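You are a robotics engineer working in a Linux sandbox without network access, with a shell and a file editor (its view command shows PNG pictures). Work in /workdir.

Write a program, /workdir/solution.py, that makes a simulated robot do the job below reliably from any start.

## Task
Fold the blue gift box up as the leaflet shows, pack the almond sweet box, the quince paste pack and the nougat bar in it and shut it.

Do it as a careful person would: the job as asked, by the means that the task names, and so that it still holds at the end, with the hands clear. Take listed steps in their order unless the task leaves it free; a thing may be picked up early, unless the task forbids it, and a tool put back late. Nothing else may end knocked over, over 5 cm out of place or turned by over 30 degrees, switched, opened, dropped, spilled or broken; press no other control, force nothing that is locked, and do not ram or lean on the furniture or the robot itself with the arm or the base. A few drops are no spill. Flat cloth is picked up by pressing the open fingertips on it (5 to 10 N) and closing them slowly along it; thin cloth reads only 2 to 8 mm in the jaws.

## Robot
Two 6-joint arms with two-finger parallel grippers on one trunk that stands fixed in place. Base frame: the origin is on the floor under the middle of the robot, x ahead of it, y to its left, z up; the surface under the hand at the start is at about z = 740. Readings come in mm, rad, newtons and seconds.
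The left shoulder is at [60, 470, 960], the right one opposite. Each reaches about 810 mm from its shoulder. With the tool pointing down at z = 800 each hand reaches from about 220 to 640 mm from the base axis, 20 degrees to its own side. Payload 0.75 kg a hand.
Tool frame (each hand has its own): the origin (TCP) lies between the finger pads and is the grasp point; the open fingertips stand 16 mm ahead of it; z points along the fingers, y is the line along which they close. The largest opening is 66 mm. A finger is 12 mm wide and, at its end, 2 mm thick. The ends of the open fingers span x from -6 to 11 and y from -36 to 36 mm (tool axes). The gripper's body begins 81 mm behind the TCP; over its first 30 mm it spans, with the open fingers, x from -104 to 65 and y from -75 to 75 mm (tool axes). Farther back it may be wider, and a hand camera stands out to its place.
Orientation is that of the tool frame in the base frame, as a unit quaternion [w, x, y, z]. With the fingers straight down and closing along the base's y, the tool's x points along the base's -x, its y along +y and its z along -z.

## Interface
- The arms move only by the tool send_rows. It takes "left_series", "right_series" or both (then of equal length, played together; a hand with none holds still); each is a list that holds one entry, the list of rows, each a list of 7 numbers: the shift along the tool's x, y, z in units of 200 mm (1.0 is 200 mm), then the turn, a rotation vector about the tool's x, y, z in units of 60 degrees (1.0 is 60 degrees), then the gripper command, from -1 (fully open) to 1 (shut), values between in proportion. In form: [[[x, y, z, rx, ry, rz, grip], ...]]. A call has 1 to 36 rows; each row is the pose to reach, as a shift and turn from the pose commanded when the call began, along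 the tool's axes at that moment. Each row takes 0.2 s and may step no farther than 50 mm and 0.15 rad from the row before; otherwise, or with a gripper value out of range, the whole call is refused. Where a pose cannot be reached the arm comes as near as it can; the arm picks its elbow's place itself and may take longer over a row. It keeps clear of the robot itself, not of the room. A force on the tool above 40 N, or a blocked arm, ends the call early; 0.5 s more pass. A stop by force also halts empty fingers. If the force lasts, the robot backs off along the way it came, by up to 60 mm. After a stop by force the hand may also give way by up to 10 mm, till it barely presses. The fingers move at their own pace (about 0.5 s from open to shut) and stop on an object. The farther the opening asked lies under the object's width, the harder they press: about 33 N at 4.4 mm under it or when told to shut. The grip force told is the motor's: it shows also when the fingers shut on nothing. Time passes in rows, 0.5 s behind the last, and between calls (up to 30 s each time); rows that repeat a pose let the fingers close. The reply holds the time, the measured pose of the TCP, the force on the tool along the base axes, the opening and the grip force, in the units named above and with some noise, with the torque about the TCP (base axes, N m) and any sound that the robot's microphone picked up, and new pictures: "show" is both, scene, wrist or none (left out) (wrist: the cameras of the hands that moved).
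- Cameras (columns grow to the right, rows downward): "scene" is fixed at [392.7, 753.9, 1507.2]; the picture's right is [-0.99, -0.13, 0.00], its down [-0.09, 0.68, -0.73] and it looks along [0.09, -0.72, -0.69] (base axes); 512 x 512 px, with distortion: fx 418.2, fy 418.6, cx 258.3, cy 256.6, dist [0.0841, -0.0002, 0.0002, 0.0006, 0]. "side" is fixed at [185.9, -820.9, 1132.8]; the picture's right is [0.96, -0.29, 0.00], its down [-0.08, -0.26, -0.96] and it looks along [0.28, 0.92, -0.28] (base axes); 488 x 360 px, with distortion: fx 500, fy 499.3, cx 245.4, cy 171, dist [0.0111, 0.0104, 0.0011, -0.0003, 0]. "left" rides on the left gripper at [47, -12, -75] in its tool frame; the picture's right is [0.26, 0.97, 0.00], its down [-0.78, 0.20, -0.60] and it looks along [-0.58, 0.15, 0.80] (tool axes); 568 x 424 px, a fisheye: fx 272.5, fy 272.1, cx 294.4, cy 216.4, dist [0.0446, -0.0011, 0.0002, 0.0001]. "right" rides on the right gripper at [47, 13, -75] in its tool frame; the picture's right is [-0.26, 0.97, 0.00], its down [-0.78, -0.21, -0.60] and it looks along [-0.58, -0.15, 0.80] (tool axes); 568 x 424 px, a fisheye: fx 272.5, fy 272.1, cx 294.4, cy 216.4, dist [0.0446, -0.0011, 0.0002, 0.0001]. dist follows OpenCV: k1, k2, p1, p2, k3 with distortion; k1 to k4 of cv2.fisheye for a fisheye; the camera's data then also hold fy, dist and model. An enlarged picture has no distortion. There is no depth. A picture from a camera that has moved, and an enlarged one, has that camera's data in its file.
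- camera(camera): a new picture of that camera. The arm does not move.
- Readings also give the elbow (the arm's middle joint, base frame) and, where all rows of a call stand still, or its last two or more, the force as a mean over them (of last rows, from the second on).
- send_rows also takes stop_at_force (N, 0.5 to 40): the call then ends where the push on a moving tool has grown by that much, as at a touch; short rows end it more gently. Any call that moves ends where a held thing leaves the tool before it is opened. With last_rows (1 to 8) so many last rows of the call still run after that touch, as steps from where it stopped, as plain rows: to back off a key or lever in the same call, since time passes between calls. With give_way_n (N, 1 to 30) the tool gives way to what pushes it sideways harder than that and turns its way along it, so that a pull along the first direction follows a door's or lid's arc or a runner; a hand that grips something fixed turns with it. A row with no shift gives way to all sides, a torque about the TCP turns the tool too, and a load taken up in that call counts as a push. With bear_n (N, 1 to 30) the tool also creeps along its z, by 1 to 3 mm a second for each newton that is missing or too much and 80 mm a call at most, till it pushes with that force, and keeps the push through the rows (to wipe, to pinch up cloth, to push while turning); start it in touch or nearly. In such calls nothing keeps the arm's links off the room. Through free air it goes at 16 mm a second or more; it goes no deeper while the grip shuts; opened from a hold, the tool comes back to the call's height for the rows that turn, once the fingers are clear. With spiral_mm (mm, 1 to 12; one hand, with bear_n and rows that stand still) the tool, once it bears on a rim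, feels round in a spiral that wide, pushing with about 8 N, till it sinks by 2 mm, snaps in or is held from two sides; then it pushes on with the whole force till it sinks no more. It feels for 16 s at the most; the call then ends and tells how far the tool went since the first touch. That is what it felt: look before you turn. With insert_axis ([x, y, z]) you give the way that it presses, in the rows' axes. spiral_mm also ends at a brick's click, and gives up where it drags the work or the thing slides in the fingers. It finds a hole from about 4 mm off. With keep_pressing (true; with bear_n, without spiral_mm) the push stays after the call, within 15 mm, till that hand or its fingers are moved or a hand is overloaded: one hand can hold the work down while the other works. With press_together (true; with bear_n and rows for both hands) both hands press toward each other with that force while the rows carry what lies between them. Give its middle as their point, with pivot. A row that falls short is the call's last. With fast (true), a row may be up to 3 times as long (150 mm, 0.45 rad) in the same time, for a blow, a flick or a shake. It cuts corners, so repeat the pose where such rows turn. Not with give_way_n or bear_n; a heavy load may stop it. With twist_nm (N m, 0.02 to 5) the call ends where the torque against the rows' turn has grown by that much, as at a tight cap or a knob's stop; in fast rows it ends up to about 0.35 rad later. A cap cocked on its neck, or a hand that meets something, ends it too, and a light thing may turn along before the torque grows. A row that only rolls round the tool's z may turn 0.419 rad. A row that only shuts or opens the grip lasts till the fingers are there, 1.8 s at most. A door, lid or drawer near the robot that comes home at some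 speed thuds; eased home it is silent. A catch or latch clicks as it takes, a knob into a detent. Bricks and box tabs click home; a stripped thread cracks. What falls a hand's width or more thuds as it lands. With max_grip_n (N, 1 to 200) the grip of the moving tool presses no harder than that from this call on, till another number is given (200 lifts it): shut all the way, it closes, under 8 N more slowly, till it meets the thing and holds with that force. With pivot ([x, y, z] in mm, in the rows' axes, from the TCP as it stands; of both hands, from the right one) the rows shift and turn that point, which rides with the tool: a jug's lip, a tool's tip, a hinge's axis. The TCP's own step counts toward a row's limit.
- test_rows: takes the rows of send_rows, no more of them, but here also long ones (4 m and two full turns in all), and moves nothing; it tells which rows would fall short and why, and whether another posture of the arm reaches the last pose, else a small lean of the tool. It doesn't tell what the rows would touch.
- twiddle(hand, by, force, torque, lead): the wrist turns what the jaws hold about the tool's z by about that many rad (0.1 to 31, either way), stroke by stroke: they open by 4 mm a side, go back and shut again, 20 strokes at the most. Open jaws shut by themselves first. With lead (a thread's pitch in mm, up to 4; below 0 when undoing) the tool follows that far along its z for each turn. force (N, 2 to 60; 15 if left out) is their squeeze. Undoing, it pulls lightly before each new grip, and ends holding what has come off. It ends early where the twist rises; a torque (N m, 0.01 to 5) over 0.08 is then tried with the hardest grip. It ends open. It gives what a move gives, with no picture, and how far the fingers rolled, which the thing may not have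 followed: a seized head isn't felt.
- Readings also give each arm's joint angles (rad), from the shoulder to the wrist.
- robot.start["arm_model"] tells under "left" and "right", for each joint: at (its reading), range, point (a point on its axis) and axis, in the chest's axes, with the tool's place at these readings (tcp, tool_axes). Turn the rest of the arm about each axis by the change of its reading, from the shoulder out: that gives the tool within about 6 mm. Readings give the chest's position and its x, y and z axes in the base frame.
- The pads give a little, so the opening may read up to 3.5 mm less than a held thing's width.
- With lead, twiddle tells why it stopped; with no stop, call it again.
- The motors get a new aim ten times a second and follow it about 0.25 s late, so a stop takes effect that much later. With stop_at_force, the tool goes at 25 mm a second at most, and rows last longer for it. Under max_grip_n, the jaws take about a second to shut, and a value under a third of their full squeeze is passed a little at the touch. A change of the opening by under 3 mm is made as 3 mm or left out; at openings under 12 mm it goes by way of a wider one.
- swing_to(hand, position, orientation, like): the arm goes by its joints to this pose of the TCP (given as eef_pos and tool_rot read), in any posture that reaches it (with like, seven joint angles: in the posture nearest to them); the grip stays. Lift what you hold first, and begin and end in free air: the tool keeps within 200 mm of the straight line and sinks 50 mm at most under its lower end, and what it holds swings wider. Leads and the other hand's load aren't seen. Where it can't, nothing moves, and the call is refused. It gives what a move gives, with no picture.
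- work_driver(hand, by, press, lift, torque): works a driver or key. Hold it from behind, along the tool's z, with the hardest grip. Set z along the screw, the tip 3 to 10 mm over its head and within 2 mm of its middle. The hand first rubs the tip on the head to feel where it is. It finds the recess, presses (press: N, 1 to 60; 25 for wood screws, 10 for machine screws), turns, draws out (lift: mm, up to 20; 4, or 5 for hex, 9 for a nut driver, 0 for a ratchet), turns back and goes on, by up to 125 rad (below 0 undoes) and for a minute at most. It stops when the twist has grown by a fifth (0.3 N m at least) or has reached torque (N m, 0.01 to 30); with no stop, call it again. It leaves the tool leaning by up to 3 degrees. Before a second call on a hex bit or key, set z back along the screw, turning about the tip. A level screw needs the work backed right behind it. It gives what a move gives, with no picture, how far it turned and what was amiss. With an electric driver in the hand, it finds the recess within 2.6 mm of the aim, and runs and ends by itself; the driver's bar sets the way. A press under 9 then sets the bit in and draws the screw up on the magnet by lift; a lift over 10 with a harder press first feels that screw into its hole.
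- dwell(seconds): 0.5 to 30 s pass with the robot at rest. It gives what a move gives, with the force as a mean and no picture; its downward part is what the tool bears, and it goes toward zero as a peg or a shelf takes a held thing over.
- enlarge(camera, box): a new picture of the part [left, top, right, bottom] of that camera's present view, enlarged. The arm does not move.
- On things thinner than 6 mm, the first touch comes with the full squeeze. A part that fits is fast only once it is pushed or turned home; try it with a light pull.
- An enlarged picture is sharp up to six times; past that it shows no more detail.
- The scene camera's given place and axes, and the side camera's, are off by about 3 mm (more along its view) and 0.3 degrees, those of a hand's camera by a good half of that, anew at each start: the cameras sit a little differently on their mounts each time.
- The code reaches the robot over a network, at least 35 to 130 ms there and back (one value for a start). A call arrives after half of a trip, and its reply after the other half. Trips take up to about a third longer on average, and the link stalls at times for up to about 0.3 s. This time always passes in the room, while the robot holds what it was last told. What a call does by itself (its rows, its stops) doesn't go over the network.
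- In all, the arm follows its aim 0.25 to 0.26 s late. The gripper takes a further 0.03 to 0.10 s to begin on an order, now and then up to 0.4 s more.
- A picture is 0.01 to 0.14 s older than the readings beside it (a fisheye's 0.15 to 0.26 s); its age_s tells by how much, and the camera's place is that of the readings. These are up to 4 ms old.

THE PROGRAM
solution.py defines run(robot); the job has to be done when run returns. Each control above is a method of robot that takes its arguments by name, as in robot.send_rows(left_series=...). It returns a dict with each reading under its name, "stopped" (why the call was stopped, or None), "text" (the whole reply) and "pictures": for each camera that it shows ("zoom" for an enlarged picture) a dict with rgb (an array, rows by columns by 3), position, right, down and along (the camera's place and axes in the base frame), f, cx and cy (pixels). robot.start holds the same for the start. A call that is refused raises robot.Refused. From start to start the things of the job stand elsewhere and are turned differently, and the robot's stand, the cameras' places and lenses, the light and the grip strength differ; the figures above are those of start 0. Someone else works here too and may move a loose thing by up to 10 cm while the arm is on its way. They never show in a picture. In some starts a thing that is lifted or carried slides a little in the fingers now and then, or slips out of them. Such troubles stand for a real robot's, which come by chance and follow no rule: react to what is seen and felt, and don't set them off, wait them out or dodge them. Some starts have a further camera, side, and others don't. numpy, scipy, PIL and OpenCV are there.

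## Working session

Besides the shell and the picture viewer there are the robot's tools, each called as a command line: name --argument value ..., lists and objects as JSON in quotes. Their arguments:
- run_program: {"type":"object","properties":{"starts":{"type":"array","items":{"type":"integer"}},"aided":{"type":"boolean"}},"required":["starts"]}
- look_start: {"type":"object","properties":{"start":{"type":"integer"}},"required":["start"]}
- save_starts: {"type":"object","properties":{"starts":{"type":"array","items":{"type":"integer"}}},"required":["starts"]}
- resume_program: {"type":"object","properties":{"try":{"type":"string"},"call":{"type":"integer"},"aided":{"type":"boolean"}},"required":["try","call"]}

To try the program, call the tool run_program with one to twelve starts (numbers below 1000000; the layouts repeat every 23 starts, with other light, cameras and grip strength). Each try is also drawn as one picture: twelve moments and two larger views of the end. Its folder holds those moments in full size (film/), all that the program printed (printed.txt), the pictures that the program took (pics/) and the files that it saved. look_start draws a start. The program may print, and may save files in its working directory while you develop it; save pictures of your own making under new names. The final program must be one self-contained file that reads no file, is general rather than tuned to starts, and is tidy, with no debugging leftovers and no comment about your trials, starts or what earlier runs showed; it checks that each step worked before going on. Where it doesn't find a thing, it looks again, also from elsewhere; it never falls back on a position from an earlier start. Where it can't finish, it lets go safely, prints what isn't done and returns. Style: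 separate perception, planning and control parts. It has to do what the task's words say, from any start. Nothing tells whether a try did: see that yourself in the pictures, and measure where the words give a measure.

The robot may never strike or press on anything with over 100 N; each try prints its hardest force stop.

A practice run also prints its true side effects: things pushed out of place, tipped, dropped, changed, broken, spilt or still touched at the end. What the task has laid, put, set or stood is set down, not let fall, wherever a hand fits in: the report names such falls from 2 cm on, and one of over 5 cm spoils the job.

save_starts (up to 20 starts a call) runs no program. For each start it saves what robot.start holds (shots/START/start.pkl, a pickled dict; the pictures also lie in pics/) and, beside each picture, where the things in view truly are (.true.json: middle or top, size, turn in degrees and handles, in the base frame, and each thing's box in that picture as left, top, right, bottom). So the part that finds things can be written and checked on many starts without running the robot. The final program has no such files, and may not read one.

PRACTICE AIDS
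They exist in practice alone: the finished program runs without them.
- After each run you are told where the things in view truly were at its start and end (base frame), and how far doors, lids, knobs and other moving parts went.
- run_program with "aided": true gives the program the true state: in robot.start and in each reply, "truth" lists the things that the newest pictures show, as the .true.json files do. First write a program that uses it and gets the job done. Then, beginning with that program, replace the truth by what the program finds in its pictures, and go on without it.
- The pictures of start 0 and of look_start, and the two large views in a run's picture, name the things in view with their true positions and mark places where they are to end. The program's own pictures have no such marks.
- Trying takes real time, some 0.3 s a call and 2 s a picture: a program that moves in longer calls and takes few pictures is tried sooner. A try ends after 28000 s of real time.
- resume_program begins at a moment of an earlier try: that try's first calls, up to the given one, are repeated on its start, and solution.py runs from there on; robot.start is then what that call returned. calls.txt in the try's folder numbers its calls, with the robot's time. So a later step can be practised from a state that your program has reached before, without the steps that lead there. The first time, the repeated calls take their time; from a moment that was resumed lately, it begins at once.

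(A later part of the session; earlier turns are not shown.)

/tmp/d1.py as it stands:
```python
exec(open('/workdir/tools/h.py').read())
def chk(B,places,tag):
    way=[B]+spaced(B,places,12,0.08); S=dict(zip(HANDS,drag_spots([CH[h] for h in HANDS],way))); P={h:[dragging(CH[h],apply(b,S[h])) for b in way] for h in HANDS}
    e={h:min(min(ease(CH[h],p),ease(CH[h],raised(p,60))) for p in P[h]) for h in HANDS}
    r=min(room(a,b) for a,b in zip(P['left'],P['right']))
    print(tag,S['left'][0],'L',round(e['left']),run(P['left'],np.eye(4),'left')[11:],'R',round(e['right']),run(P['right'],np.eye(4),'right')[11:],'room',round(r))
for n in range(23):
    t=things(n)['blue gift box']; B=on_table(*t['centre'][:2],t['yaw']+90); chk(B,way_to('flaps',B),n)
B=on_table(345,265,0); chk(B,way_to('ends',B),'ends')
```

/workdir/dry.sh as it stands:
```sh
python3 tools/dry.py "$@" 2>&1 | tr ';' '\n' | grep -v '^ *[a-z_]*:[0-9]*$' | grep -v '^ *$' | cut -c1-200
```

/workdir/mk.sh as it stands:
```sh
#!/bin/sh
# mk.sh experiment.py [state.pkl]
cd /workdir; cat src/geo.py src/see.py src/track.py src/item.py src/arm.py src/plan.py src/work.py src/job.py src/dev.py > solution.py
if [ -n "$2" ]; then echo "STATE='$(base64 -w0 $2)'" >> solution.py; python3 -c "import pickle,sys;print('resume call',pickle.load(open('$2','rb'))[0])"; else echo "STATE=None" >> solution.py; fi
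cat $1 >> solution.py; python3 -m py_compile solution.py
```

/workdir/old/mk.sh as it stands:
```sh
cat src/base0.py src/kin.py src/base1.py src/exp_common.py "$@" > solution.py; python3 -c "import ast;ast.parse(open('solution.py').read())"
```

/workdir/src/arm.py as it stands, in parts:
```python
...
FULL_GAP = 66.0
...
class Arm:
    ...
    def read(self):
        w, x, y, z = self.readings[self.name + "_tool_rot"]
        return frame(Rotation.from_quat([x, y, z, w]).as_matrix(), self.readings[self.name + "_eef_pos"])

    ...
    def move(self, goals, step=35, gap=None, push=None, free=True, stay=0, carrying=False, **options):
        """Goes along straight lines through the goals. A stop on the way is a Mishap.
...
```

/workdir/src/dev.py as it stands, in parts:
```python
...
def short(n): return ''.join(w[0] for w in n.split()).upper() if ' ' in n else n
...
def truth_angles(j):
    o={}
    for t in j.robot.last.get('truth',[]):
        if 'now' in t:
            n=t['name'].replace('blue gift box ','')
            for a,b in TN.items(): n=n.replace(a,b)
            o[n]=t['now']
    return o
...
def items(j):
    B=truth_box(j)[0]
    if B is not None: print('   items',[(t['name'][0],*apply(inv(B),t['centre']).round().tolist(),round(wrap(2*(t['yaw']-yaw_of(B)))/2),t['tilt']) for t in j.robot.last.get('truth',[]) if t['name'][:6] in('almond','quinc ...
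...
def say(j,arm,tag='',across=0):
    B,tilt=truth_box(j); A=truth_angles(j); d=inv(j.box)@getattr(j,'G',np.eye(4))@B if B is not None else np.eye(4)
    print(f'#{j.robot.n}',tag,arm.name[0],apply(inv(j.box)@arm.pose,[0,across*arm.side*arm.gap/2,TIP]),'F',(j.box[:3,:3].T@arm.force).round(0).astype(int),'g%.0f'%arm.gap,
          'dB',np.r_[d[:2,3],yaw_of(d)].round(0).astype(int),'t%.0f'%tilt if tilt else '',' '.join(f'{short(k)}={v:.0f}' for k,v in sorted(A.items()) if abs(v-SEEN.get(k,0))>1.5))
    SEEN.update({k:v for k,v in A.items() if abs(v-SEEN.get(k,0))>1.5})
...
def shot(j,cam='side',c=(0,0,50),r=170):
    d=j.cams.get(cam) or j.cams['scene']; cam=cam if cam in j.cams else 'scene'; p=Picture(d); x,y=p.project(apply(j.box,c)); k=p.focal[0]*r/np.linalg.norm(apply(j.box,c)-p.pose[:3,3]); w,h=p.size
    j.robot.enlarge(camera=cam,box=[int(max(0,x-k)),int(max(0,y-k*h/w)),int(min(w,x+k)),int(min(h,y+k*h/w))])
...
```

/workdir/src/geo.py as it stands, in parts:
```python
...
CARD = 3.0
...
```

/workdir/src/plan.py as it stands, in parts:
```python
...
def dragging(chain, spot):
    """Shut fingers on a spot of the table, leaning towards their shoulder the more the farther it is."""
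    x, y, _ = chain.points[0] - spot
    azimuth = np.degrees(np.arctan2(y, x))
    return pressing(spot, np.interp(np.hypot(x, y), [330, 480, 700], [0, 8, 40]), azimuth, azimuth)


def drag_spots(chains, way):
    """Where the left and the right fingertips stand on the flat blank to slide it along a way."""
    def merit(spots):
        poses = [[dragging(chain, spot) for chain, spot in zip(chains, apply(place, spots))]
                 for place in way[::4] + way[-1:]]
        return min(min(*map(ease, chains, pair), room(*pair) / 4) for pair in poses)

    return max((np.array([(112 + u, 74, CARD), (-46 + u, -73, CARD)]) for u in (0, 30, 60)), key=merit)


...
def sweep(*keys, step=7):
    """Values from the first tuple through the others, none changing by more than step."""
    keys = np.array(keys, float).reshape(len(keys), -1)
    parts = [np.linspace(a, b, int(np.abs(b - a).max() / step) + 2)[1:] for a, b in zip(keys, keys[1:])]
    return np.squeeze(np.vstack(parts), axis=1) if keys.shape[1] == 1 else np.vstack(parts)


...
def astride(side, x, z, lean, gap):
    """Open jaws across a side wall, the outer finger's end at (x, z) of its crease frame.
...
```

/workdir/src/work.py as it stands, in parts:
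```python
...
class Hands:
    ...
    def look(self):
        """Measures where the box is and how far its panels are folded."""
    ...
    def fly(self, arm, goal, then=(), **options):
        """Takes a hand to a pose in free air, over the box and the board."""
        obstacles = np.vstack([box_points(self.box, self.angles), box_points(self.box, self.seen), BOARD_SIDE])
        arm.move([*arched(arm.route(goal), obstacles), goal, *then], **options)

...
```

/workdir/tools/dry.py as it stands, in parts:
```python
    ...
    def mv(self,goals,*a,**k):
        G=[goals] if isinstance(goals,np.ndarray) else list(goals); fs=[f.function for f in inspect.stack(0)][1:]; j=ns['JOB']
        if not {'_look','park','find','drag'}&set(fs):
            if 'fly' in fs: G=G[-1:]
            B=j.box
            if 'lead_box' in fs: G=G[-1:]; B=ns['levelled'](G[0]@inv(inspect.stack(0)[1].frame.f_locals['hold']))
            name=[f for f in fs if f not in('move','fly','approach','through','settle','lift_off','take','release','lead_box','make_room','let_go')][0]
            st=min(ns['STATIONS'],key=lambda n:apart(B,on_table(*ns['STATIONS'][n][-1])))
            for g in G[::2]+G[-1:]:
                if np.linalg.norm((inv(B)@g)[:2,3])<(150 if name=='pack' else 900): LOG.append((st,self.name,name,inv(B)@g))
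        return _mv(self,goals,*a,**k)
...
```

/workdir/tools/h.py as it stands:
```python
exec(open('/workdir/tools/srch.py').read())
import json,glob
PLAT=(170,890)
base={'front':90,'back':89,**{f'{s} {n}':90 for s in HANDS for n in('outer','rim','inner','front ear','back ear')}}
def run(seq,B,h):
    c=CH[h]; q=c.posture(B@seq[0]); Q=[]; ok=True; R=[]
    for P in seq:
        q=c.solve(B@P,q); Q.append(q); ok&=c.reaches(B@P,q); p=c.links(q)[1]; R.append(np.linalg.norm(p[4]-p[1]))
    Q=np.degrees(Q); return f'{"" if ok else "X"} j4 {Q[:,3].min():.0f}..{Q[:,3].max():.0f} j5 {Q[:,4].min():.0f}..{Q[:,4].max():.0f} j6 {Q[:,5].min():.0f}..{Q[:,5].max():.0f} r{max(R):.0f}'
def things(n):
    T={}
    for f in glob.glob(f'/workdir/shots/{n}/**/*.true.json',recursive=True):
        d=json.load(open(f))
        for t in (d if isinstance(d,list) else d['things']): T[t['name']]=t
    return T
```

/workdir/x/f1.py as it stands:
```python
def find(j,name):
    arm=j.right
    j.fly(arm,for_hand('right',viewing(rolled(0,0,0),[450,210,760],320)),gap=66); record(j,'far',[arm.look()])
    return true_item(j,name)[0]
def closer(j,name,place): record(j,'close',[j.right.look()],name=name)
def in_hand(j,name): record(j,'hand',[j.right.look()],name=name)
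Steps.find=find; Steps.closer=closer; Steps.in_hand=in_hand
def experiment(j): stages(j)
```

```bash
cd /workdir && python3 - <<'EOF'
def sub(f,a,b):
    s=open(f).read(); assert s.count(a)==1,(f,a,s.count(a)); open(f,'w').write(s.replace(a,b))
sub('src/plan.py','[330, 480, 700], [0, 8, 40]','[330, 480, 730], [0, 8, 46]')
sub('src/plan.py','''    return max((np.array([(112 + u, 74, CARD), (-46 + u, -73, CARD)]) for u in (0, 30, 60)), key=merit)''',
'''    return max((np.array([(*left, CARD), (*right, CARD)]) for left in ((112, 74), (170, 90))
                for right in ((-46, -73), (-5, -110), (35, -135))), key=merit)''')
sub('tools/dry.py',"'lead_box' in fs: G","'slide' in fs[:1]: G")
EOF
python3 /tmp/d1.py | sed 's/j6 -0..-0//g'
```

```text
0 112.0 L 23 j5 37..40  r469 R 9 j5 23..31  r554 room 75
1 112.0 L 22 j5 36..37  r406 R 9 j5 23..23  r554 room 106
2 112.0 L 18 j5 32..40  r497 R 9 j5 23..33  r554 room 58
3 112.0 L 20 j5 34..37  r406 R 6 j5 22..22  r569 room 112
4 112.0 L 21 j5 35..40  r485 R 9 j5 23..36  r554 room 51
5 112.0 L 23 j5 37..40  r468 R 9 j5 23..25  r554 room 101
6 112.0 L 23 j5 37..40  r458 R 4 j5 22..22  r574 room 113
7 112.0 L 23 j5 37..39  r437 R 8 j5 23..23  r562 room 104
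8 112.0 L 19 j5 33..37  r406 R 9 j5 23..26  r554 room 98
9 112.0 L 23 j5 37..39  r441 R 9 j5 23..34  r554 room 39
10 112.0 L 20 j5 34..37  r406 R 9 j5 23..26  r554 room 90
11 112.0 L 23 j5 37..38  r427 R 9 j5 23..30  r554 room 70
12 112.0 L 23 j5 37..40  r458 R 9 j5 23..25  r554 room 101
13 170.0 L 20 j5 34..40  r488 R 9 5 23..40  r554 room 59
14 112.0 L 21 j5 35..40  r483 R 9 5 23..40  r554 room 38
15 112.0 L 23 j5 37..39  r444 R 9 j5 23..36  r554 room 44
16 112.0 L 23 j5 37..37  r418 R 9 j5 23..25  r554 room 82
17 112.0 L 23 j5 37..38  r423 R 9 j5 23..23  r557 room 103
18 112.0 L 23 j5 37..39  r444 R 9 j5 23..31  r554 room 74
19 112.0 L 23 j5 37..39  r437 R 9 j5 23..29  r554 room 84
20 112.0 L 22 j5 36..37  r415 R 9 j5 23..24  r554 room 40
21 112.0 L 23 j5 37..39  r442 R 5 j5 23..29  r554 room 81
22 112.0 L 19 j5 33..37  r406 R 9 j5 23..23  r557 room 101
ends 112.0 L 16 j5 30..37  r406 R 6 j5 22..23  r570 room 46
```

```bash
cd /workdir && sh mk.sh x/f1.py
```

```text
(no output)
```

run_program --starts '[1,2,14,20]' --aided true

```text
start 1: the program ran to its end; ended at 883 s after 397 calls; force stops 1, the hardest at 40 N; side effects: sweet box is still touched; picture: runs/062_start1/film.png
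truly, at the start (base frame, mm): blue gift box middle [344.0, 244.0, 741.0], turned -80.0 degrees; almond sweet box middle [403.0, -191.0, 761.0], turned 134.0 degrees; blue gift box inside top [348.0, 245.0, 743.0], turned -80.0 degrees; quince paste pack middle [469.0, -134.0, 761.0], turned 125.0 degrees; nougat bar middle [529.0, -81.0, 762.0], turned 135.0 degrees; blue gift box back wall middle [431.0, 259.0, 741.0], turned to -0.0 degrees (shut 90.0, open 0.0); blue gift box right back ear middle [448.0, 150.0, 741.0], turned to 0.0 degrees (shut 90.0, open 0.0); blue gift box right outer wall middle [364.0, 126.0, 741.0], turned to -0.0 degrees (shut 90.0, open 0.0); blue gift box right wall top middle [370.0, 91.0, 741.0], turned to 0.0 degrees (shut 90.0, open 0.0); blue gift box front wall middle [258.0, 229.0, 741.0], turned to 0.0 degrees (shut 90.0, open 0.0); blue gift box lid middle [516.0, 273.0, 741.0], turned to -0.0 degrees (shut 90.0, open 0.0); blue gift box right lid wing middle [533.0, 175.0, 741.0], turned to 0.0 degrees (shut 90.0, open 0.0); blue gift box right front ear middle [277.0, 121.0, 741.0], turned to -0.0 degrees (shut 90.0, open 0.0); blue gift box left back ear middle [411.0, 367.0, 741.0], turned to 0.0 degrees (shut 90.0, open 0.0); blue gift box left outer wall middle [324.0, 362.0, 741.0], turned to -0.0 degrees (shut 90.0, open 0.0); blue gift box right inner wall middle [376.0, 58.0, 741.0], turned to 0.0 degrees (shut 90.0, open 0.0)
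truly, at the end (base frame, mm): blue gift box middle [366.0, 216.0, 741.0], turned 70.0 degrees; almond sweet box middle [404.0, -191.0, 761.0], turned 134.0 degrees; blue gift box inside top [363.0, 218.0, 743.0], turned 70.0 degrees; quince paste pack middle [469.0, -135.0, 761.0], turned 125.0 degrees; nougat bar middle [530.0, -82.0, 762.0], turned 135.0 degrees; blue gift box left outer wall middle [325.0, 104.0, 742.0], turned to 0.1 degrees (shut 90.0, open 0.0); blue gift box left front ear middle [399.0, 91.0, 770.0], turned to -33.1 degrees (shut 90.0, open 0.0); blue gift box left wall top middle [312.0, 71.0, 742.0], turned to -0.4 degrees (shut 90.0, open 0.0); blue gift box front wall middle [423.0, 195.0, 772.0], turned to 83.0 degrees (shut 90.0, open 0.0); blue gift box left back ear middle [259.0, 145.0, 769.0], turned to -38.5 degrees (shut 90.0, open 0.0); blue gift box tuck flap middle [232.0, 266.0, 917.0], turned to 9.0 degrees (shut 90.0, open 0.0); blue gift box back wall middle [310.0, 237.0, 773.0], turned to 82.8 degrees (shut 90.0, open 0.0); blue gift box left inner wall middle [301.0, 41.0, 753.0], turned to 21.9 degrees (shut 90.0, open 0.0); blue gift box left lid wing middle [240.0, 156.0, 848.0], turned to 0.3 degrees (shut 90.0, open 0.0); blue gift box right front ear middle [429.0, 285.0, 774.0], turned to 86.6 degrees (shut 90.0, open 0.0); blue gift box lid middle [275.0, 250.0, 848.0], turned to -29.6 degrees (shut 90.0, open 0.0)
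truly, parts that move: blue gift box back wall turns from 90 (shut) to 0 (open) degrees: -0 at the start, -0.2 to 160.7 on the way, 82.8 at the end; blue gift box right back ear turns from 90 (shut) to 0 (open) degrees: 0 at the start, -72.6 to 149.4 on the way, 89.7 at the end; blue gift box right outer wall turns from 90 (shut) to 0 (open) degrees: -0 at the start, -0.1 to 92.1 on the way, 51.4 at the end; blue gift box right wall top turns from 90 (shut) to 0 (open) degrees: 0 at the start, -1.9 to 82.4 on the way, 46.2 at the end; blue gift box front wall turns from 90 (shut) to 0 (open) degrees: 0 at the start, 0 to 155.6 on the way, 83 at the end; blue gift box lid turns from 90 (shut) to 0 (open) degrees: -0 at the start, -57.8 to 10 on the way, -29.6 at the end; blue gift box right lid wing turns from 90 (shut) to 0 (open) degrees: 0 at the start, 0 to 0.4 on the way, 0.2 at the end; blue gift box right front ear turns from 90 (shut) to 0 (open) degrees: -0 at the start, -60.8 to 145.6 on the way, 86.6 at the end
views 13 [3.8 1.7 2.2 1.  1.3 2.3 2.5 1.8 3.7 1.2 2.6 3.1 2. ] [347.9 246.6] 9.3
#51 348,246,9 0.98 G [ 4.   2.1 -0.5] e(0 0 -0) 
== 0 t=102
#68 348,263,0 0.99  e(0 -0 0) 
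#85 348,264,0 0.99  e(-0 -0 0) LI=22
#102 346,264,1 0.99  e(-1 -0 -0) RI=18
   stop 111 row 21 (right hand): the force on the tool passed its limit at 4
Trying to fold the panel 'front': stopped in row 21 (right hand): the force on the tool passed its limit at 40 N (the readings are from after the stop); the commanded pose is now the measured one
#124 364,183,66 0.98  e(-1 -0 -0) 
#141 377,164,85 0.98  e(-0 0 0) 
#158 375,158,84 0.98  e(-1 -0 -0) front=6
#176 375,158,84 0.98  e(-1 -0 -0) front=26
#194 375,158,84 0.98  e(-0 -0 -0) tuck=23
== 1 t=361
#216 373,158,84 0.98  e(-1 0 0) front=93 LFE=-34 RFE=-34(-28) SYNC
#232 387,105,90 0.98  e(-1 -1 0) 
#261 384,108,90 0.97  e(-0 -1 -0) back=89 LBE=-39 lid=-27 RBE=-39(+8) tuck=8
== 2 t=532
#280 357,224,160 0.92x3  e(13 -1 2) back=81(+16) front=93(-12) lid=-30(-18) RBE=-39(+14) RFE=-22(+29) RI=20(+17) SYNC
#302 370,222,159 0.97  e(1 -1 -0) LI=22(+8) RBE=89
#318 371,222,159 0.98  e(-0 -1 0) front=81 LI=22(+8) RFE=87
#332 372,223,159 0.98  e(1 -1 1) 
#347 373,223,159 0.98  e(-1 -1 0) 
   pinch 8.4
#361 374,219,159 0.97  e(-4 -1 0) 
   pinch 8.4
#373 373,219,159 0.97  e(-2 -1 -0) 
   pinch 8.4
#385 372,219,159 0.98  e(-3 -1 0) 
   pinch 8.4
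#397 372,219,159 0.97  e(-1 -1 0) 
TROUBLE could not roll the right inner wall in

start 2: the program ran to its end; ended at 846 s after 390 calls; force stops 0; side effects: sweet box is still touched; picture: runs/062_start2/film.png
truly, at the start (base frame, mm): blue gift box middle [387.0, 148.0, 741.0], turned -126.0 degrees; almond sweet box middle [348.0, -175.0, 761.0], turned 18.0 degrees; blue gift box inside top [390.0, 146.0, 743.0], turned -126.0 degrees; quince paste pack middle [371.0, -259.0, 761.0], turned 9.0 degrees; nougat bar middle [392.0, -336.0, 762.0], turned 19.0 degrees; sweets board middle [370.0, -254.0, 746.0], turned 15.0 degrees; blue gift box right lid wing middle [471.0, -35.0, 741.0], turned to 0.0 degrees (shut 90.0, open 0.0); blue gift box right back ear middle [393.0, 8.0, 741.0], turned to 0.0 degrees (shut 90.0, open 0.0); blue gift box right front ear middle [252.0, 109.0, 741.0], turned to -0.0 degrees (shut 90.0, open 0.0); blue gift box right inner wall middle [277.0, -6.0, 741.0], turned to 0.0 degrees (shut 90.0, open 0.0); blue gift box right outer wall middle [317.0, 50.0, 741.0], turned to -0.0 degrees (shut 90.0, open 0.0); blue gift box right wall top middle [297.0, 22.0, 741.0], turned to 0.0 degrees (shut 90.0, open 0.0); blue gift box front wall middle [315.0, 199.0, 741.0], turned to 0.0 degrees (shut 90.0, open 0.0); blue gift box back wall middle [458.0, 97.0, 741.0], turned to -0.0 degrees (shut 90.0, open 0.0); blue gift box lid middle [529.0, 47.0, 741.0], turned to -0.0 degrees (shut 90.0, open 0.0); blue gift box tuck flap middle [596.0, -1.0, 741.0], turned to -0.0 degrees (shut 90.0, open 0.0)
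truly, at the end (base frame, mm): blue gift box middle [365.0, 220.0, 741.0], turned 68.0 degrees; almond sweet box middle [348.0, -175.0, 761.0], turned 18.0 degrees; blue gift box inside top [362.0, 221.0, 743.0], turned 68.0 degrees; quince paste pack middle [371.0, -259.0, 761.0], turned 9.0 degrees; nougat bar middle [392.0, -336.0, 762.0], turned 19.0 degrees; blue gift box left outer wall middle [321.0, 108.0, 742.0], turned to 0.1 degrees (shut 90.0, open 0.0); blue gift box left front ear middle [396.0, 94.0, 770.0], turned to -35.2 degrees (shut 90.0, open 0.0); blue gift box front wall middle [422.0, 197.0, 772.0], turned to 82.8 degrees (shut 90.0, open 0.0); blue gift box left wall top middle [308.0, 76.0, 742.0], turned to -0.5 degrees (shut 90.0, open 0.0); blue gift box tuck flap middle [230.0, 274.0, 915.0], turned to 9.3 degrees (shut 90.0, open 0.0); blue gift box left back ear middle [255.0, 152.0, 769.0], turned to -42.2 degrees (shut 90.0, open 0.0); blue gift box back wall middle [309.0, 242.0, 773.0], turned to 82.5 degrees (shut 90.0, open 0.0); blue gift box left inner wall middle [296.0, 46.0, 753.0], turned to 21.3 degrees (shut 90.0, open 0.0); blue gift box left lid wing middle [237.0, 163.0, 848.0], turned to 0.5 degrees (shut 90.0, open 0.0); blue gift box right front ear middle [430.0, 287.0, 775.0], turned to 86.2 degrees (shut 90.0, open 0.0); blue gift box lid middle [274.0, 256.0, 847.0], turned to -30.7 degrees (shut 90.0, open 0.0)
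truly, parts that move: blue gift box right lid wing turns from 90 (shut) to 0 (open) degrees: 0 at the start, 0 to 0.6 on the way, 0.4 at the end; blue gift box right back ear turns from 90 (shut) to 0 (open) degrees: 0 at the start, -76.4 to 150.5 on the way, 89.8 at the end; blue gift box right front ear turns from 90 (shut) to 0 (open) degrees: -0 at the start, -63.9 to 145.2 on the way, 86.2 at the end; blue gift box right inner wall turns from 90 (shut) to 0 (open) degrees: 0 at the start, 0 to 115.2 on the way, 67.8 at the end; blue gift box right outer wall turns from 90 (shut) to 0 (open) degrees: -0 at the start, -0.2 to 92.5 on the way, 51.5 at the end; blue gift box right wall top turns from 90 (shut) to 0 (open) degrees: 0 at the start, -2 to 80.1 on the way, 45.3 at the end; blue gift box front wall turns from 90 (shut) to 0 (open) degrees: 0 at the start, 0 to 156.6 on the way, 82.8 at the end; blue gift box back wall turns from 90 (shut) to 0 (open) degrees: -0 at the start, -0.1 to 161.8 on the way, 82.5 at the end
views 14 [3.  1.7 2.  1.7 2.5 1.7 1.6 1.5 0.9 1.3 1.6 1.1 1.3 1.3] [385.9 146. ] -35.9
#51 386,147,-36 0.98 G [-1.4 -1.4 -0.4] e(0 0 0) 
== 0 t=98
#68 360,262,-4 0.99  e(-0 -0 0) 
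#85 348,266,-1 0.99  e(-0 0 0) 
#103 348,267,-0 0.98  e(-1 1 -0) LI=21
#122 346,268,-0 0.99  e(-0 1 -0) RI=19
#139 374,169,74 0.98  e(-0 -0 -0) 
#156 383,164,86 0.98  e(-0 -1 -0) 
#174 383,163,86 0.98  e(0 -0 -0) front=22
#192 383,163,86 0.98  e(0 -0 -0) tuck=23
== 1 t=346
#214 383,163,86 0.98  e(0 -1 -0) front=94 LFE=-36
#230 385,106,90 0.98  e(-0 -1 0) 
#259 378,117,90 0.97  e(2 0 0) back=93 LBE=-43 lid=-33(+5) RBE=-43(+22) tuck=9 SYNC
== 2 t=513
#276 355,226,159 0.92  e(13 -2 1) back=86(+11) front=93(-10) LFE=-35(-8) lid=-31(-9) RFE=-36(-15) SYNC
#298 358,226,159 0.96  e(10 -1 1) back=82(+8) LI=21(+12) lid=-31(-8) RBE=90(-85) SYNC
#314 368,222,157 0.98  e(1 -1 0) front=80 RFE=86
#326 368,222,157 0.98  e(1 -1 0) 
#340 368,222,157 0.98  e(1 -1 0) 
   pinch 8.2
#354 368,219,158 0.98  e(-2 -1 -0) 
   pinch 8.2
#366 366,219,158 0.98  e(-1 -1 0) 
   pinch 8.2
#378 366,218,158 0.98  e(-1 -0 0) 
   pinch 8.2
#390 365,219,158 0.98  e(-1 -0 0) 
TROUBLE could not roll the right inner wall in

start 14: the program ran to its end; ended at 856 s after 389 calls; force stops 0; side effects: sweet box is still touched; picture: runs/062_start14/film.png
truly, at the start (base frame, mm): blue gift box middle [313.0, 25.0, 741.0], turned -97.0 degrees; almond sweet box middle [564.0, -273.0, 761.0], turned -92.0 degrees; blue gift box inside top [317.0, 25.0, 743.0], turned -97.0 degrees; quince paste pack middle [478.0, -266.0, 761.0], turned -101.0 degrees; nougat bar middle [398.0, -258.0, 762.0], turned -91.0 degrees; blue gift box back wall middle [400.0, 14.0, 741.0], turned to -0.0 degrees (shut 90.0, open 0.0); blue gift box left back ear middle [413.0, 123.0, 741.0], turned to 0.0 degrees (shut 90.0, open 0.0); blue gift box right back ear middle [385.0, -95.0, 741.0],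 turned to 0.0 degrees (shut 90.0, open 0.0); blue gift box left outer wall middle [329.0, 144.0, 741.0], turned to -0.0 degrees (shut 90.0, open 0.0); blue gift box front wall middle [226.0, 37.0, 741.0], turned to 0.0 degrees (shut 90.0, open 0.0); blue gift box right outer wall middle [297.0, -93.0, 741.0], turned to -0.0 degrees (shut 90.0, open 0.0); blue gift box lid middle [486.0, 3.0, 741.0], turned to -0.0 degrees (shut 90.0, open 0.0); blue gift box left wall top middle [333.0, 179.0, 741.0], turned to 0.0 degrees (shut 90.0, open 0.0); blue gift box right wall top middle [293.0, -128.0, 741.0], turned to 0.0 degrees (shut 90.0, open 0.0); blue gift box left front ear middle [241.0, 146.0, 741.0], turned to -0.0 degrees (shut 90.0, open 0.0); blue gift box right front ear middle [213.0, -72.0, 741.0], turned to -0.0 degrees (shut 90.0, open 0.0)
truly, at the end (base frame, mm): blue gift box middle [368.0, 221.0, 741.0], turned 67.0 degrees; almond sweet box middle [564.0, -273.0, 761.0], turned -92.0 degrees; blue gift box inside top [364.0, 222.0, 743.0], turned 67.0 degrees; quince paste pack middle [478.0, -266.0, 761.0], turned -101.0 degrees; nougat bar middle [398.0, -258.0, 762.0], turned -91.0 degrees; blue gift box left outer wall middle [321.0, 110.0, 742.0], turned to 0.1 degrees (shut 90.0, open 0.0); blue gift box left front ear middle [397.0, 95.0, 769.0], turned to -38.2 degrees (shut 90.0, open 0.0); blue gift box front wall middle [424.0, 197.0, 772.0], turned to 82.5 degrees (shut 90.0, open 0.0); blue gift box left wall top middle [308.0, 78.0, 742.0], turned to -0.4 degrees (shut 90.0, open 0.0); blue gift box left back ear middle [257.0, 155.0, 769.0], turned to -41.6 degrees (shut 90.0, open 0.0); blue gift box tuck flap middle [232.0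, 278.0, 914.0], turned to 9.7 degrees (shut 90.0, open 0.0); blue gift box back wall middle [312.0, 244.0, 773.0], turned to 82.4 degrees (shut 90.0, open 0.0); blue gift box left inner wall middle [295.0, 48.0, 753.0], turned to 21.6 degrees (shut 90.0, open 0.0); blue gift box left lid wing middle [237.0, 167.0, 847.0], turned to 0.3 degrees (shut 90.0, open 0.0); blue gift box right front ear middle [434.0, 287.0, 775.0], turned to 86.2 degrees (shut 90.0, open 0.0); blue gift box lid middle [276.0, 259.0, 847.0], turned to -31.1 degrees (shut 90.0, open 0.0)
truly, parts that move: blue gift box back wall turns from 90 (shut) to 0 (open) degrees: -0 at the start, -0.4 to 161.6 on the way, 82.4 at the end; blue gift box left back ear turns from 90 (shut) to 0 (open) degrees: 0 at the start, -75.6 to 0.3 on the way, -41.6 at the end; blue gift box right back ear turns from 90 (shut) to 0 (open) degrees: 0 at the start, -75.6 to 150.5 on the way, 89.7 at the end; blue gift box left outer wall turns from 90 (shut) to 0 (open) degrees: -0 at the start, -0.1 to 0.6 on the way, 0.1 at the end; blue gift box front wall turns from 90 (shut) to 0 (open) degrees: 0 at the start, 0 to 158 on the way, 82.5 at the end; blue gift box right outer wall turns from 90 (shut) to 0 (open) degrees: -0 at the start, -0.2 to 92.7 on the way, 51.9 at the end; blue gift box lid turns from 90 (shut) to 0 (open) degrees: -0 at the start, -57.8 to 9.8 on the way, -31.1 at the end; blue gift box left wall top turns from 90 (shut) to 0 (open) degrees: 0 at the start, -1.5 to 0.3 on the way, -0.4 at the end
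views 13 [2.8 1.4 1.9 2.5 1.4 1.5 2.3 2.4 2.4 2.6 1.7 2.3 1.3] [312.6  24.3] -7.5
#51 313,25,-7 0.99 G [-0.3  0.1  0.1] e(0 0 -0) 
== 0 t=102
#68 348,248,3 0.99  e(-0 -1 0) 
#85 347,261,2 0.99  e(0 -1 -0) 
#104 347,261,2 0.99  e(0 -1 0) LI=21
#121 345,261,3 0.99  e(-0 -1 0) RI=21
#138 377,167,75 0.98  e(-1 -0 -0) 
#155 381,163,87 0.99  e(-0 0 -0) 
#173 375,156,87 0.99  e(-1 0 -0) front=18
#191 376,157,87 0.99  e(-2 -0 -0) tuck=23
== 1 t=352
#213 376,157,87 0.98  e(-1 0 -0) front=94 LFE=-39
#230 386,105,90 0.98  e(-1 0 0) 
#259 380,112,90 0.96  e(-0 0 0) back=93 LBE=-42 lid=-32(+5) RBE=-42(+14) tuck=9
== 2 t=520
#275 356,226,160 0.92  e(13 -1 2) back=88 front=94(-10) LFE=-38(-8) RBE=-42(+35) RFE=-38(-15) tuck=9(-11) SYNC
#297 355,228,159 0.95  e(14 -0 0) back=82(+11) front=94(-11) LI=22(+15) lid=-31(-10) RBE=90 SYNC
#313 368,223,158 0.98  e(-1 0 -0) front=81 RFE=86
#325 368,223,158 0.98  e(-1 -1 0) 
#339 368,224,158 0.98  e(0 -1 0) 
   pinch 8.4
#353 370,221,157 0.98  e(-1 0 0) 
   pinch 8.2
#365 369,221,157 0.98  e(-1 -0 0) 
   pinch 8.2
#377 368,221,157 0.98  e(-1 -0 0) 
   pinch 8.6
#389 368,221,157 0.98  e(-1 0 0) 
TROUBLE could not roll the right inner wall in

start 20: the program ran to its end; ended at 1035 s after 482 calls; force stops 3, the hardest at 47 N; side effects: sweet box is still touched; picture: runs/062_start20/film.png
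truly, at the start (base frame, mm): blue gift box middle [385.0, 37.0, 741.0], turned -26.0 degrees; almond sweet box middle [477.0, -306.0, 761.0], turned -105.0 degrees; blue gift box inside top [387.0, 41.0, 743.0], turned -26.0 degrees; quince paste pack middle [394.0, -280.0, 761.0], turned -114.0 degrees; nougat bar middle [318.0, -255.0, 762.0], turned -104.0 degrees; blue gift box left outer wall middle [278.0, 90.0, 741.0], turned to -0.0 degrees (shut 90.0, open 0.0); sweets board middle [399.0, -281.0, 746.0], turned -108.0 degrees; blue gift box back wall middle [424.0, 117.0, 741.0], turned to -0.0 degrees (shut 90.0, open 0.0); blue gift box left back ear middle [325.0, 164.0, 741.0], turned to 0.0 degrees (shut 90.0, open 0.0); blue gift box left wall top middle [246.0, 106.0, 741.0], turned to -0.0 degrees (shut 90.0, open 0.0); blue gift box front wall middle [347.0, -41.0, 741.0], turned to 0.0 degrees (shut 90.0, open 0.0); blue gift box left front ear middle [248.0, 8.0, 741.0], turned to -0.0 degrees (shut 90.0, open 0.0); blue gift box left inner wall middle [216.0, 121.0, 741.0], turned to -0.0 degrees (shut 90.0, open 0.0); blue gift box right outer wall middle [493.0, -16.0, 741.0], turned to -0.0 degrees (shut 90.0, open 0.0); blue gift box left lid wing middle [373.0, 238.0, 741.0], turned to 0.0 degrees (shut 90.0, open 0.0); blue gift box lid middle [462.0, 194.0, 741.0], turned to -0.0 degrees (shut 90.0, open 0.0)
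truly, at the end (base frame, mm): blue gift box middle [363.0, 222.0, 741.0], turned 68.0 degrees; almond sweet box middle [477.0, -306.0, 761.0], turned -105.0 degrees; blue gift box inside top [359.0, 224.0, 743.0], turned 68.0 degrees; quince paste pack middle [394.0, -280.0, 761.0], turned -114.0 degrees; nougat bar middle [318.0, -255.0, 762.0], turned -104.0 degrees; blue gift box left outer wall middle [319.0, 111.0, 742.0], turned to 0.2 degrees (shut 90.0, open 0.0); blue gift box left front ear middle [394.0, 97.0, 769.0], turned to -35.1 degrees (shut 90.0, open 0.0); blue gift box front wall middle [419.0, 200.0, 772.0], turned to 82.5 degrees (shut 90.0, open 0.0); blue gift box left wall top middle [306.0, 79.0, 742.0], turned to -0.4 degrees (shut 90.0, open 0.0); blue gift box left back ear middle [253.0, 155.0, 769.0], turned to -41.3 degrees (shut 90.0, open 0.0); blue gift box tuck flap middle [231.0, 275.0, 917.0], turned to 10.7 degrees (shut 90.0, open 0.0); blue gift box back wall middle [307.0, 245.0, 773.0], turned to 82.5 degrees (shut 90.0, open 0.0); blue gift box left inner wall middle [294.0, 49.0, 753.0], turned to 21.8 degrees (shut 90.0, open 0.0); blue gift box left lid wing middle [236.0, 165.0, 848.0], turned to 0.4 degrees (shut 90.0, open 0.0); blue gift box right front ear middle [428.0, 289.0, 775.0], turned to 87.5 degrees (shut 90.0, open 0.0); blue gift box lid middle [273.0, 259.0, 848.0], turned to -29.0 degrees (shut 90.0, open 0.0)
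truly, parts that move: blue gift box left outer wall turns from 90 (shut) to 0 (open) degrees: -0 at the start, -0.3 to 0.6 on the way, 0.2 at the end; blue gift box back wall turns from 90 (shut) to 0 (open) degrees: -0 at the start, -0.7 to 161.4 on the way, 82.5 at the end; blue gift box left back ear turns from 90 (shut) to 0 (open) degrees: 0 at the start, -75.2 to 0.6 on the way, -41.3 at the end; blue gift box left wall top turns from 90 (shut) to 0 (open) degrees: -0 at the start, -1.5 to 0.6 on the way, -0.4 at the end; blue gift box front wall turns from 90 (shut) to 0 (open) degrees: 0 at the start, 0 to 156.5 on the way, 82.5 at the end; blue gift box left front ear turns from 90 (shut) to 0 (open) degrees: -0 at the start, -63.6 to 0.3 on the way, -35.1 at the end; blue gift box left inner wall turns from 90 (shut) to 0 (open) degrees: -0 at the start, -0 to 56.3 on the way, 21.8 at the end; blue gift box right outer wall turns from 90 (shut) to 0 (open) degrees: -0 at the start, -0.1 to 92.7 on the way, 51.9 at the end
views 13 [3.5 2.5 2.4 3.1 2.2 3.4 1.  3.4 2.9 4.1 1.6 4.7 3.4] [388.9  33.5] 63.0
#51 390,34,63 0.98 G [ 4.6 -3.5 -0.9] e(0 0 0) 
== 0 t=101
#68 343,239,9 0.98  e(-4 0 0) 
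#85 350,256,2 0.98  e(-3 -1 -0) 
   stop 92 row 3 (left hand): the force on the tool passed its limit at 43 
Trying to fold the panel 'left inner': stopped in row 3 (left hand): the force on the tool passed its limit at 43 N (the readings are from after the stop); the commanded pose is now the measured one
#102 351,254,2 0.98  e(-3 -0 0) 
   stop 110 row 2 (left hand): the force on the tool passed its limit at 45 
Trying to fold the panel 'left inner': stopped in row 2 (left hand): the force on the tool passed its limit at 45 N (the readings are from after the stop); the commanded pose is now the measured one
#120 353,249,2 0.98  e(-2 0 0) 
#139 353,250,2 0.98  e(-2 1 0) LI=22
#158 349,248,3 0.98  e(-3 0 0) RI=21(-5)
#175 373,175,77 0.98  e(-1 3 0) 
#192 383,160,87 0.98  e(-1 3 -0) 
#209 378,154,89 0.98  e(-1 2 0) 
#228 378,153,89 0.98  e(-1 3 0) front=21(-5)
#245 379,153,89 0.98  e(-0 2 0) tuck=23(-4)
== 1 t=442
#266 378,153,89 0.97  e(-1 3 0) front=93 LFE=-35(-4)
#281 385,104,91 0.97  e(-1 2 0) 
#309 380,107,90 0.96  e(1 0 -0) back=90 LBE=-42 lid=-28 RBE=-42(+11) tuck=10
== 2 t=608
#326 361,222,160 0.93  e(10 -0 2) LFE=-35(-9) RBE=-42(+27) RFE=-35(-14) tuck=10(-7) SYNC
#348 359,228,159 0.93  e(15 -2 1) back=83(+8) front=93(-9) RBE=88 SYNC
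   stop 354 row 4 (right hand): the force on the tool passed its limit at 47
Trying to fold the panel 'right front ear': stopped in row 4 (right hand): the force on the tool passed its limit at 47 N (the readings are from after the stop); the commanded pose is now the measured one
#365 349,203,164 0.97  e(3 1 1) RFE=14
#383 369,220,158 0.97  e(3 0 0) 
#405 371,220,157 0.97  e(3 1 0) front=81 RFE=88
#417 371,221,157 0.97  e(3 -0 0) 
#432 369,222,157 0.97  e(4 0 1) 
   pinch 8.0
#446 369,221,157 0.97  e(4 -0 1) 
   pinch 8.0
#458 368,221,158 0.97  e(4 0 1) 
   pinch 8.0
#470 367,222,158 0.96  e(5 0 1) 
   pinch 8.0
#482 366,222,158 0.96  e(5 -1 1) 
TROUBLE could not roll the right inner wall in
```

```bash
cd /workdir; ls old/ctx8; grep -n "def roll_flap" -A32 old/ctx8/*.py | cut -d: -f2- | cut -c1-220 | sed 's/^old.ctx8.job.py-//' | head -70; tail -n 25 runs/050_start0/solution.py | cut -c1-220; cat runs/050_start0/printed.txt | tail -20 | cut -c1-200
```

```text
arm.py
dev.py
geo.py
job.py
plan.py
see.py
track.py
232:    def roll_flap(self, side):
233-        """One finger stands the outer wall up, the other turns the inner wall down into the box."""
234-        arm = self.left
235-        self.fly(arm, self.box @ astride(side, 100, 25, 65, 66), gap=FULL_GAP)
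236-        for way in (sweep((100, 25, 65, 66), (58, 37, 65, 66), (16, 43, 65, 66), (4, 50, 40, 58), (2.5, 55, 15, 54),
237-                          (2.5, 52, 0, 51), (2.5, 35, 0, 50), (2.5, 22, 0, 42), (2.5, 15, 0, 34), step=6),

, 3], step=10)
240-        arm.move(self.box @ astride(side, 2.5, 17.5, -2, 10), gap=0, stay=5)
241-        arm.move([self.box @ astride(side, 10, z, 0, 26) for z in (17, 17, 17, 78)], gap=26)
 90, f"{side} rim": 80, f"{side} inner": 100})
243-

245-        """Presses the tabs home."""
246-        arm = self.left
247-        over, on = (self.box @ butting(side, -3.5, z, -8, 180) for z in (78, 65))
248-        self.fly(arm, over, gap=0)
249-        arm.settle(1)
250-        arm.move([raised(on, 2), on], push=[-3 * EZ, -20 * EZ], step=2, stay=2)
251-        arm.move([on, raised(over, 6)])
 90, f"{side} inner": 90})
253-

255-        """Grips the front wall, coming straight down between the wings."""
256-        hold = front_grip(arm.name, v)
257-        self.fly(arm, raised(self.box @ hold, 50), then=[self.box @ hold], gap=30)
258-        arm.settle()
259-        arm.jaws(0, rows=4)
260-        return hold
261-

263-        arm.jaws(30)
3, 0]) @ arm.goal])
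    try: experiment(j)
    except Exception: print(traceback.format_exc()[-900:])
STATE='gASVBy8AAAAAAAAoS7F9lCiMA2JveJSMFm51bXB5Ll9jb3JlLm11bHRpYXJyYXmUjAxfcmVjb25zdHJ1Y3SUk5SMBW51bXB5lIwHbmRhcnJheZSTlEsAhZRDAWKUh5RSlChLAUsESwSGlGgFjAVkdHlwZZSTlIwCZjiUiYiHlFKUKEsDjAE8lE5OTkr/////Sv////9LAHSUYolDgEPgk
def experiment(j):
    L,R=j.left,j.right
    at=crease("left outer", {}, -5)
    def B(*k): return j.box@for_hand('right',at@butting(*k))
    def A(*k): return j.box@for_hand('right',at@astride(*k))
    def ang(): a=truth_angles(j); print({short(k):v for k,v in a.items() if 'right' in k and 'wing' not in k and 'ear' not in k})
    print('x axis',B(0,0,55)[:3,0])
    j.fly(L,B(100,42,60),then=[B(75,38,60)],gap=0)
    L.move([B(*k) for k in sweep((75,38,60),(48,46,60),(30,60,58),(10,68.5,56))],step=10); L.settle(); say(j,L,'up')
    for k,f in (((1.2,70.8,55),5),((-0.5,70.8,50),11),((-2.3,70.2,40),16),((-4.5,68.2,22),16),((-5,65,0),15)):
        P=B(*k); L.move(P,push=f*P[:3,2],step=3,stay=1); say(j,L,str(k))
    j.wait(6); ang(); 
    L.move([L.goal,B(0,75,0),B(25,85,10),B(70,90,30)],step=15); say(j,L,'off'); save(j,'creased')
    j.fly(L,A(100,25,65,66),gap=66)
    def through(*keys,**o):
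        way=sweep(*keys,step=6); L.move([A(*k) for k in way],gap=way[:,3],step=10,**o); say(j,L,str(keys[-1]))
    through((100,25,65,66),(58,37,65,66),(16,43,65,66))
    through((16,43,65,66),(4,50,40,58),(2.5,55,15,52),(2.5,52,0,48))
    through((2.5,52,0,48),(2.5,35,0,40),(2.5,22,0,28))
    through((2.5,22,0,28),(2.5,18,0,16))
    L.move(A(2.5,18,0,10),gap=0,stay=5); say(j,L,'pinch'); ang()
    L.move(A(10,20,0,26),gap=26,stay=3); say(j,L,'open'); ang(); save(j,'seated')
x axis [ 0.2  0.5 -0.8]
#181 up l [ -5.5 -96.5  72.6] F [-4 -3  0] g0 dB [0 0 0]  back=82 front=87 LBE=-41 LFE=-39 RBE=89 RFE=91 RI=28 RO=85
#182 (1.2, 70.8, 55) l [ -3.3 -88.9  72.1] F [-5 -7 -2] g0 dB [0 0 0]  RBE=92 RFE=96 RO=91 RR=6
#183 (-0.5, 70.8, 50) l [ -3.2 -85.6  71.7] F [-8 -9  0] g0 dB [0 0 0]  front=85 RBE=107 RFE=123 RI=30 RO=92 RR=11
#184 (-2.3, 70.2, 40) l [ -2.9 -83.3  71.6] F [ -5 -11   7] g0 dB [0 0 0]  RBE=121 RFE=144 RI=32 RR=17
#185 (-4.5, 68.2, 22) l [ -3.3 -81.4  70.5] F [-6 -6 14] g0 dB [0 0 0]  RFE=141 RR=35
#186 (-5, 65, 0) l [ -3.3 -80.3  66.8] F [ 6 -1 22] g0 dB [0 0 0]  RBE=103 RFE=118 RI=20 RR=79
{'RR': 81.1, 'RI': 17.0, 'RO': 91.8}
#188 off l [  -4.2 -155.8   92.6] F [4 2 1] g0 dB [0 0 0]  RBE=89 RFE=91 RI=23 RO=52 RR=46
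== saved creased at call 188 t=465.2
#191 (16, 43, 65, 66) l [ -7.3 -91.6  72.2] F [-5 -3 -4] g66 dB [0 0 0]  RI=26 RO=70
#192 (2.5, 52, 0, 48) l [ -7.4 -66.8  54.2] F [ 6 -1  2] g47 dB [0 0 0]  RI=41 RO=90 RR=68
#193 (2.5, 22, 0, 28) l [ -7.9 -77.9  25.2] F [-1  1  4] g26 dB [0 0 0]  RI=76 RR=82
#194 (2.5, 18, 0, 16) l [ -7.5 -81.9  23.6] F [ 5  0 17] g17 dB [0 0 0]  back=84 RI=92 RR=77
#195 pinch l [ -7.7 -86.2  21.8] F [ 3  0 17] g9 dB [0 0 0]  RI=102 RR=79
{'RI': 101.5, 'RO': 89.7, 'RR': 78.8}
#196 open l [ -5.4 -83.8  15.1] F [-1  0  2] g26 dB [0 0 0]  
{'RI': 100.6, 'RO': 89.6, 'RR': 78.6}
== saved seated at call 196 t=486.9
```

```bash
cd /workdir && tail -n 22 runs/053_start0/solution.py | cut -c1-220; cat runs/053_start0/printed.txt | tail -20 | cut -c1-200; sed -n 338,356p runs/062_start2/calls.txt | cut -c1-150
```

```text
    global JOB
    j=JOB=begin(robot)
    try: experiment(j)
    except Exception: print(traceback.format_exc()[-900:])
STATE='gASVRi8AAAAAAAAoS/h9lCiMA2JveJSMFm51bXB5Ll9jb3JlLm11bHRpYXJyYXmUjAxfcmVjb25zdHJ1Y3SUk5SMBW51bXB5lIwHbmRhcnJheZSTlEsAhZRDAWKUh5RSlChLAUsESwSGlGgFjAVkdHlwZZSTlIwCZjiUiYiHlFKUKEsDjAE8lE5OTkr/////Sv////9LAHSUYolDgM8SQ
def experiment(j):
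    L,R=j.left,j.right
    keys=[(100, 25, 65, 66), (58, 37, 65, 66), (16, 43, 65, 66), (4, 50, 40, 58), (2.5, 55, 15, 54),(2.5, 52, 0, 51), (2.5, 35, 0, 50), (2.5, 22, 0, 42), (2.5, 15, 0, 34)]
    j.fly(L, j.box @ astride('left', 100, 25, 65, 66), gap=FULL_GAP)
    for ks in (keys[:6],keys[5:7],keys[6:]):
        way=sweep(*ks,step=6); L.move([j.box @ astride('left', *key) for key in way], gap=way[:, 3], step=10); say(j,L,ks[-1],across=0)
    for ks in (((2.5,15,0,34),(3.5,16,-3,24)),((3.5,16,-3,24),(4.5,17.5,-5,14))):
        way=sweep(*ks,step=4); L.move([j.box @ astride('left', *key) for key in way], gap=way[:, 3], step=10); say(j,L,ks[-1],across=0)
    L.move(j.box @ astride('left', 2.5, 17.5, -2, 10), gap=0, stay=5); say(j,L,'pinch')
    if L.gap>12:
        L.move(j.box @ astride('left', 4, 22, -10, 10), gap=0, stay=3); say(j,L,'tilt')
    L.move(j.box @ astride('left', 2, 15, 0, 10), gap=13, stay=3); say(j,L,'loose')
    L.move([j.box @ astride('left', 10, z, 0, 26) for z in (17, 17, 17, 78)], gap=26); say(j,L,'up')
    j.angles.update({"left outer": 90, "left rim": 80, "left inner": 100})
    if truth_angles(j).get('left outer',90)>85:
        j.press_rim('left'); say(j,L,'clicked')
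        R.move(R.goal); j.release(R); j.park(R); j.park(L); sync(j); save(j,'tray')
#250 (2.5, 52, 0, 51) l [ 9.4 66.7 55.9] F [-4  3  3] g52 dB [0 0 0]  back=88 front=90 LBE=89 LFE=91 LI=37 LO=88 LR=74 RI=86 RO=90 RR=93
#251 (2.5, 35, 0, 50) l [11.8 66.1 38.2] F [2 0 3] g50 dB [0 0 0]  LI=43 LO=90 LR=85 RBE=90
#252 (2.5, 15, 0, 34) l [ 8.5 75.5 16.6] F [1 0 4] g34 dB [ 0 -1 -1]  LI=57 LR=99
   stop 253 row 3 (left hand): the held thing left the tool; the commanded p
#255 (3.5, 16, -3, 24) l [ 9.2 79.3 16.6] F [ 3 -3 -2] g24 dB [ 0 -1 -1]  LI=80 LR=86
   stop 256 row 3 (left hand): the held thing left the tool; the commanded p
   ! 257 heard: click, click
#258 (4.5, 17.5, -5, 14) l [ 9.4 85.7 18.7] F [ 3 -2  0] g14 dB [ 1  0 -1]  LI=99 LR=80
#259 pinch l [ 9.3 87.1 18.6] F [ 3 -2  0] g8 dB [ 1  0 -1]  LI=101
#260 loose l [ 8.8 85.4 16.9] F [ 5 -2 -4] g13 dB [ 1  0 -1]  
#261 up l [11.4 86.5 79.3] F [ 0  0 -4] g26 dB [ 1  0 -1]  
#266 clicked l [-3.9 85.4 86.7] F [ 0  0 -4] g0 dB [ 1  1 -1]  LI=85 LR=95
== saved tray at call 271 t=698.1
338 722.1 s send_rows
339 723.2 s dwell
340 723.2 s camera
341 729.6 s send_rows
342 736.3 s send_rows
343 738.3 s send_rows
344 740.5 s send_rows
345 742.2 s send_rows
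346 743.0 s send_rows
347 744.8 s send_rows
348 746.8 s send_rows
349 749.9 s send_rows
350 750.9 s dwell
351 751.0 s camera
352 754.1 s send_rows
353 755.2 s dwell
354 755.3 s camera
355 763.4 s send_rows
356 770.6 s send_rows
```

```bash
cd /workdir && cat > x/g1.py <<'EOF'
def experiment(j):
    arm=j.left; side='right'
    def through(*keys, step):
        way = sweep(*keys, step=step)
        arm.move([j.box @ astride(side, *key) for key in way], gap=way[:, 3], step=10); say(j,arm,keys[-1]); ang()
    def ang(): a=truth_angles(j); print('     ',{short(k):round(v) for k,v in a.items() if ('right' in k and 'wing' not in k) or k in('front','back')})
    j.fly(arm, j.box @ astride(side, 100, 25, 65, 66), gap=FULL_GAP)
    through((100, 25, 65, 66), (58, 37, 65, 66), (16, 43, 65, 66), (4, 50, 40, 58), (2.5, 55, 15, 54),(2.5, 52, 0, 51), step=6)
    through((2.5, 52, 0, 51), (2.5, 35, 0, 50), step=6)
    through((2.5, 35, 0, 50), (2.5, 22, 0, 42), (2.5, 15, 0, 34), step=6)
    through((2.5, 15, 0, 34), (3.5, 16, -3, 24), step=4)
    through((3.5, 16, -3, 24), (4.5, 17.5, -5, 14), step=4)
    arm.move(j.box @ astride(side, 2.5, 17.5, -2, 10), gap=0, stay=5); say(j,arm,'pinch'); ang()
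    shot(j,'side',(0,-85,30),90); shot(j,'scene',(0,-85,30),90); arm.look()
EOF
sh mk.sh x/g1.py runs/062_start2/state_0340.pkl
```

```text
resume call 340
```

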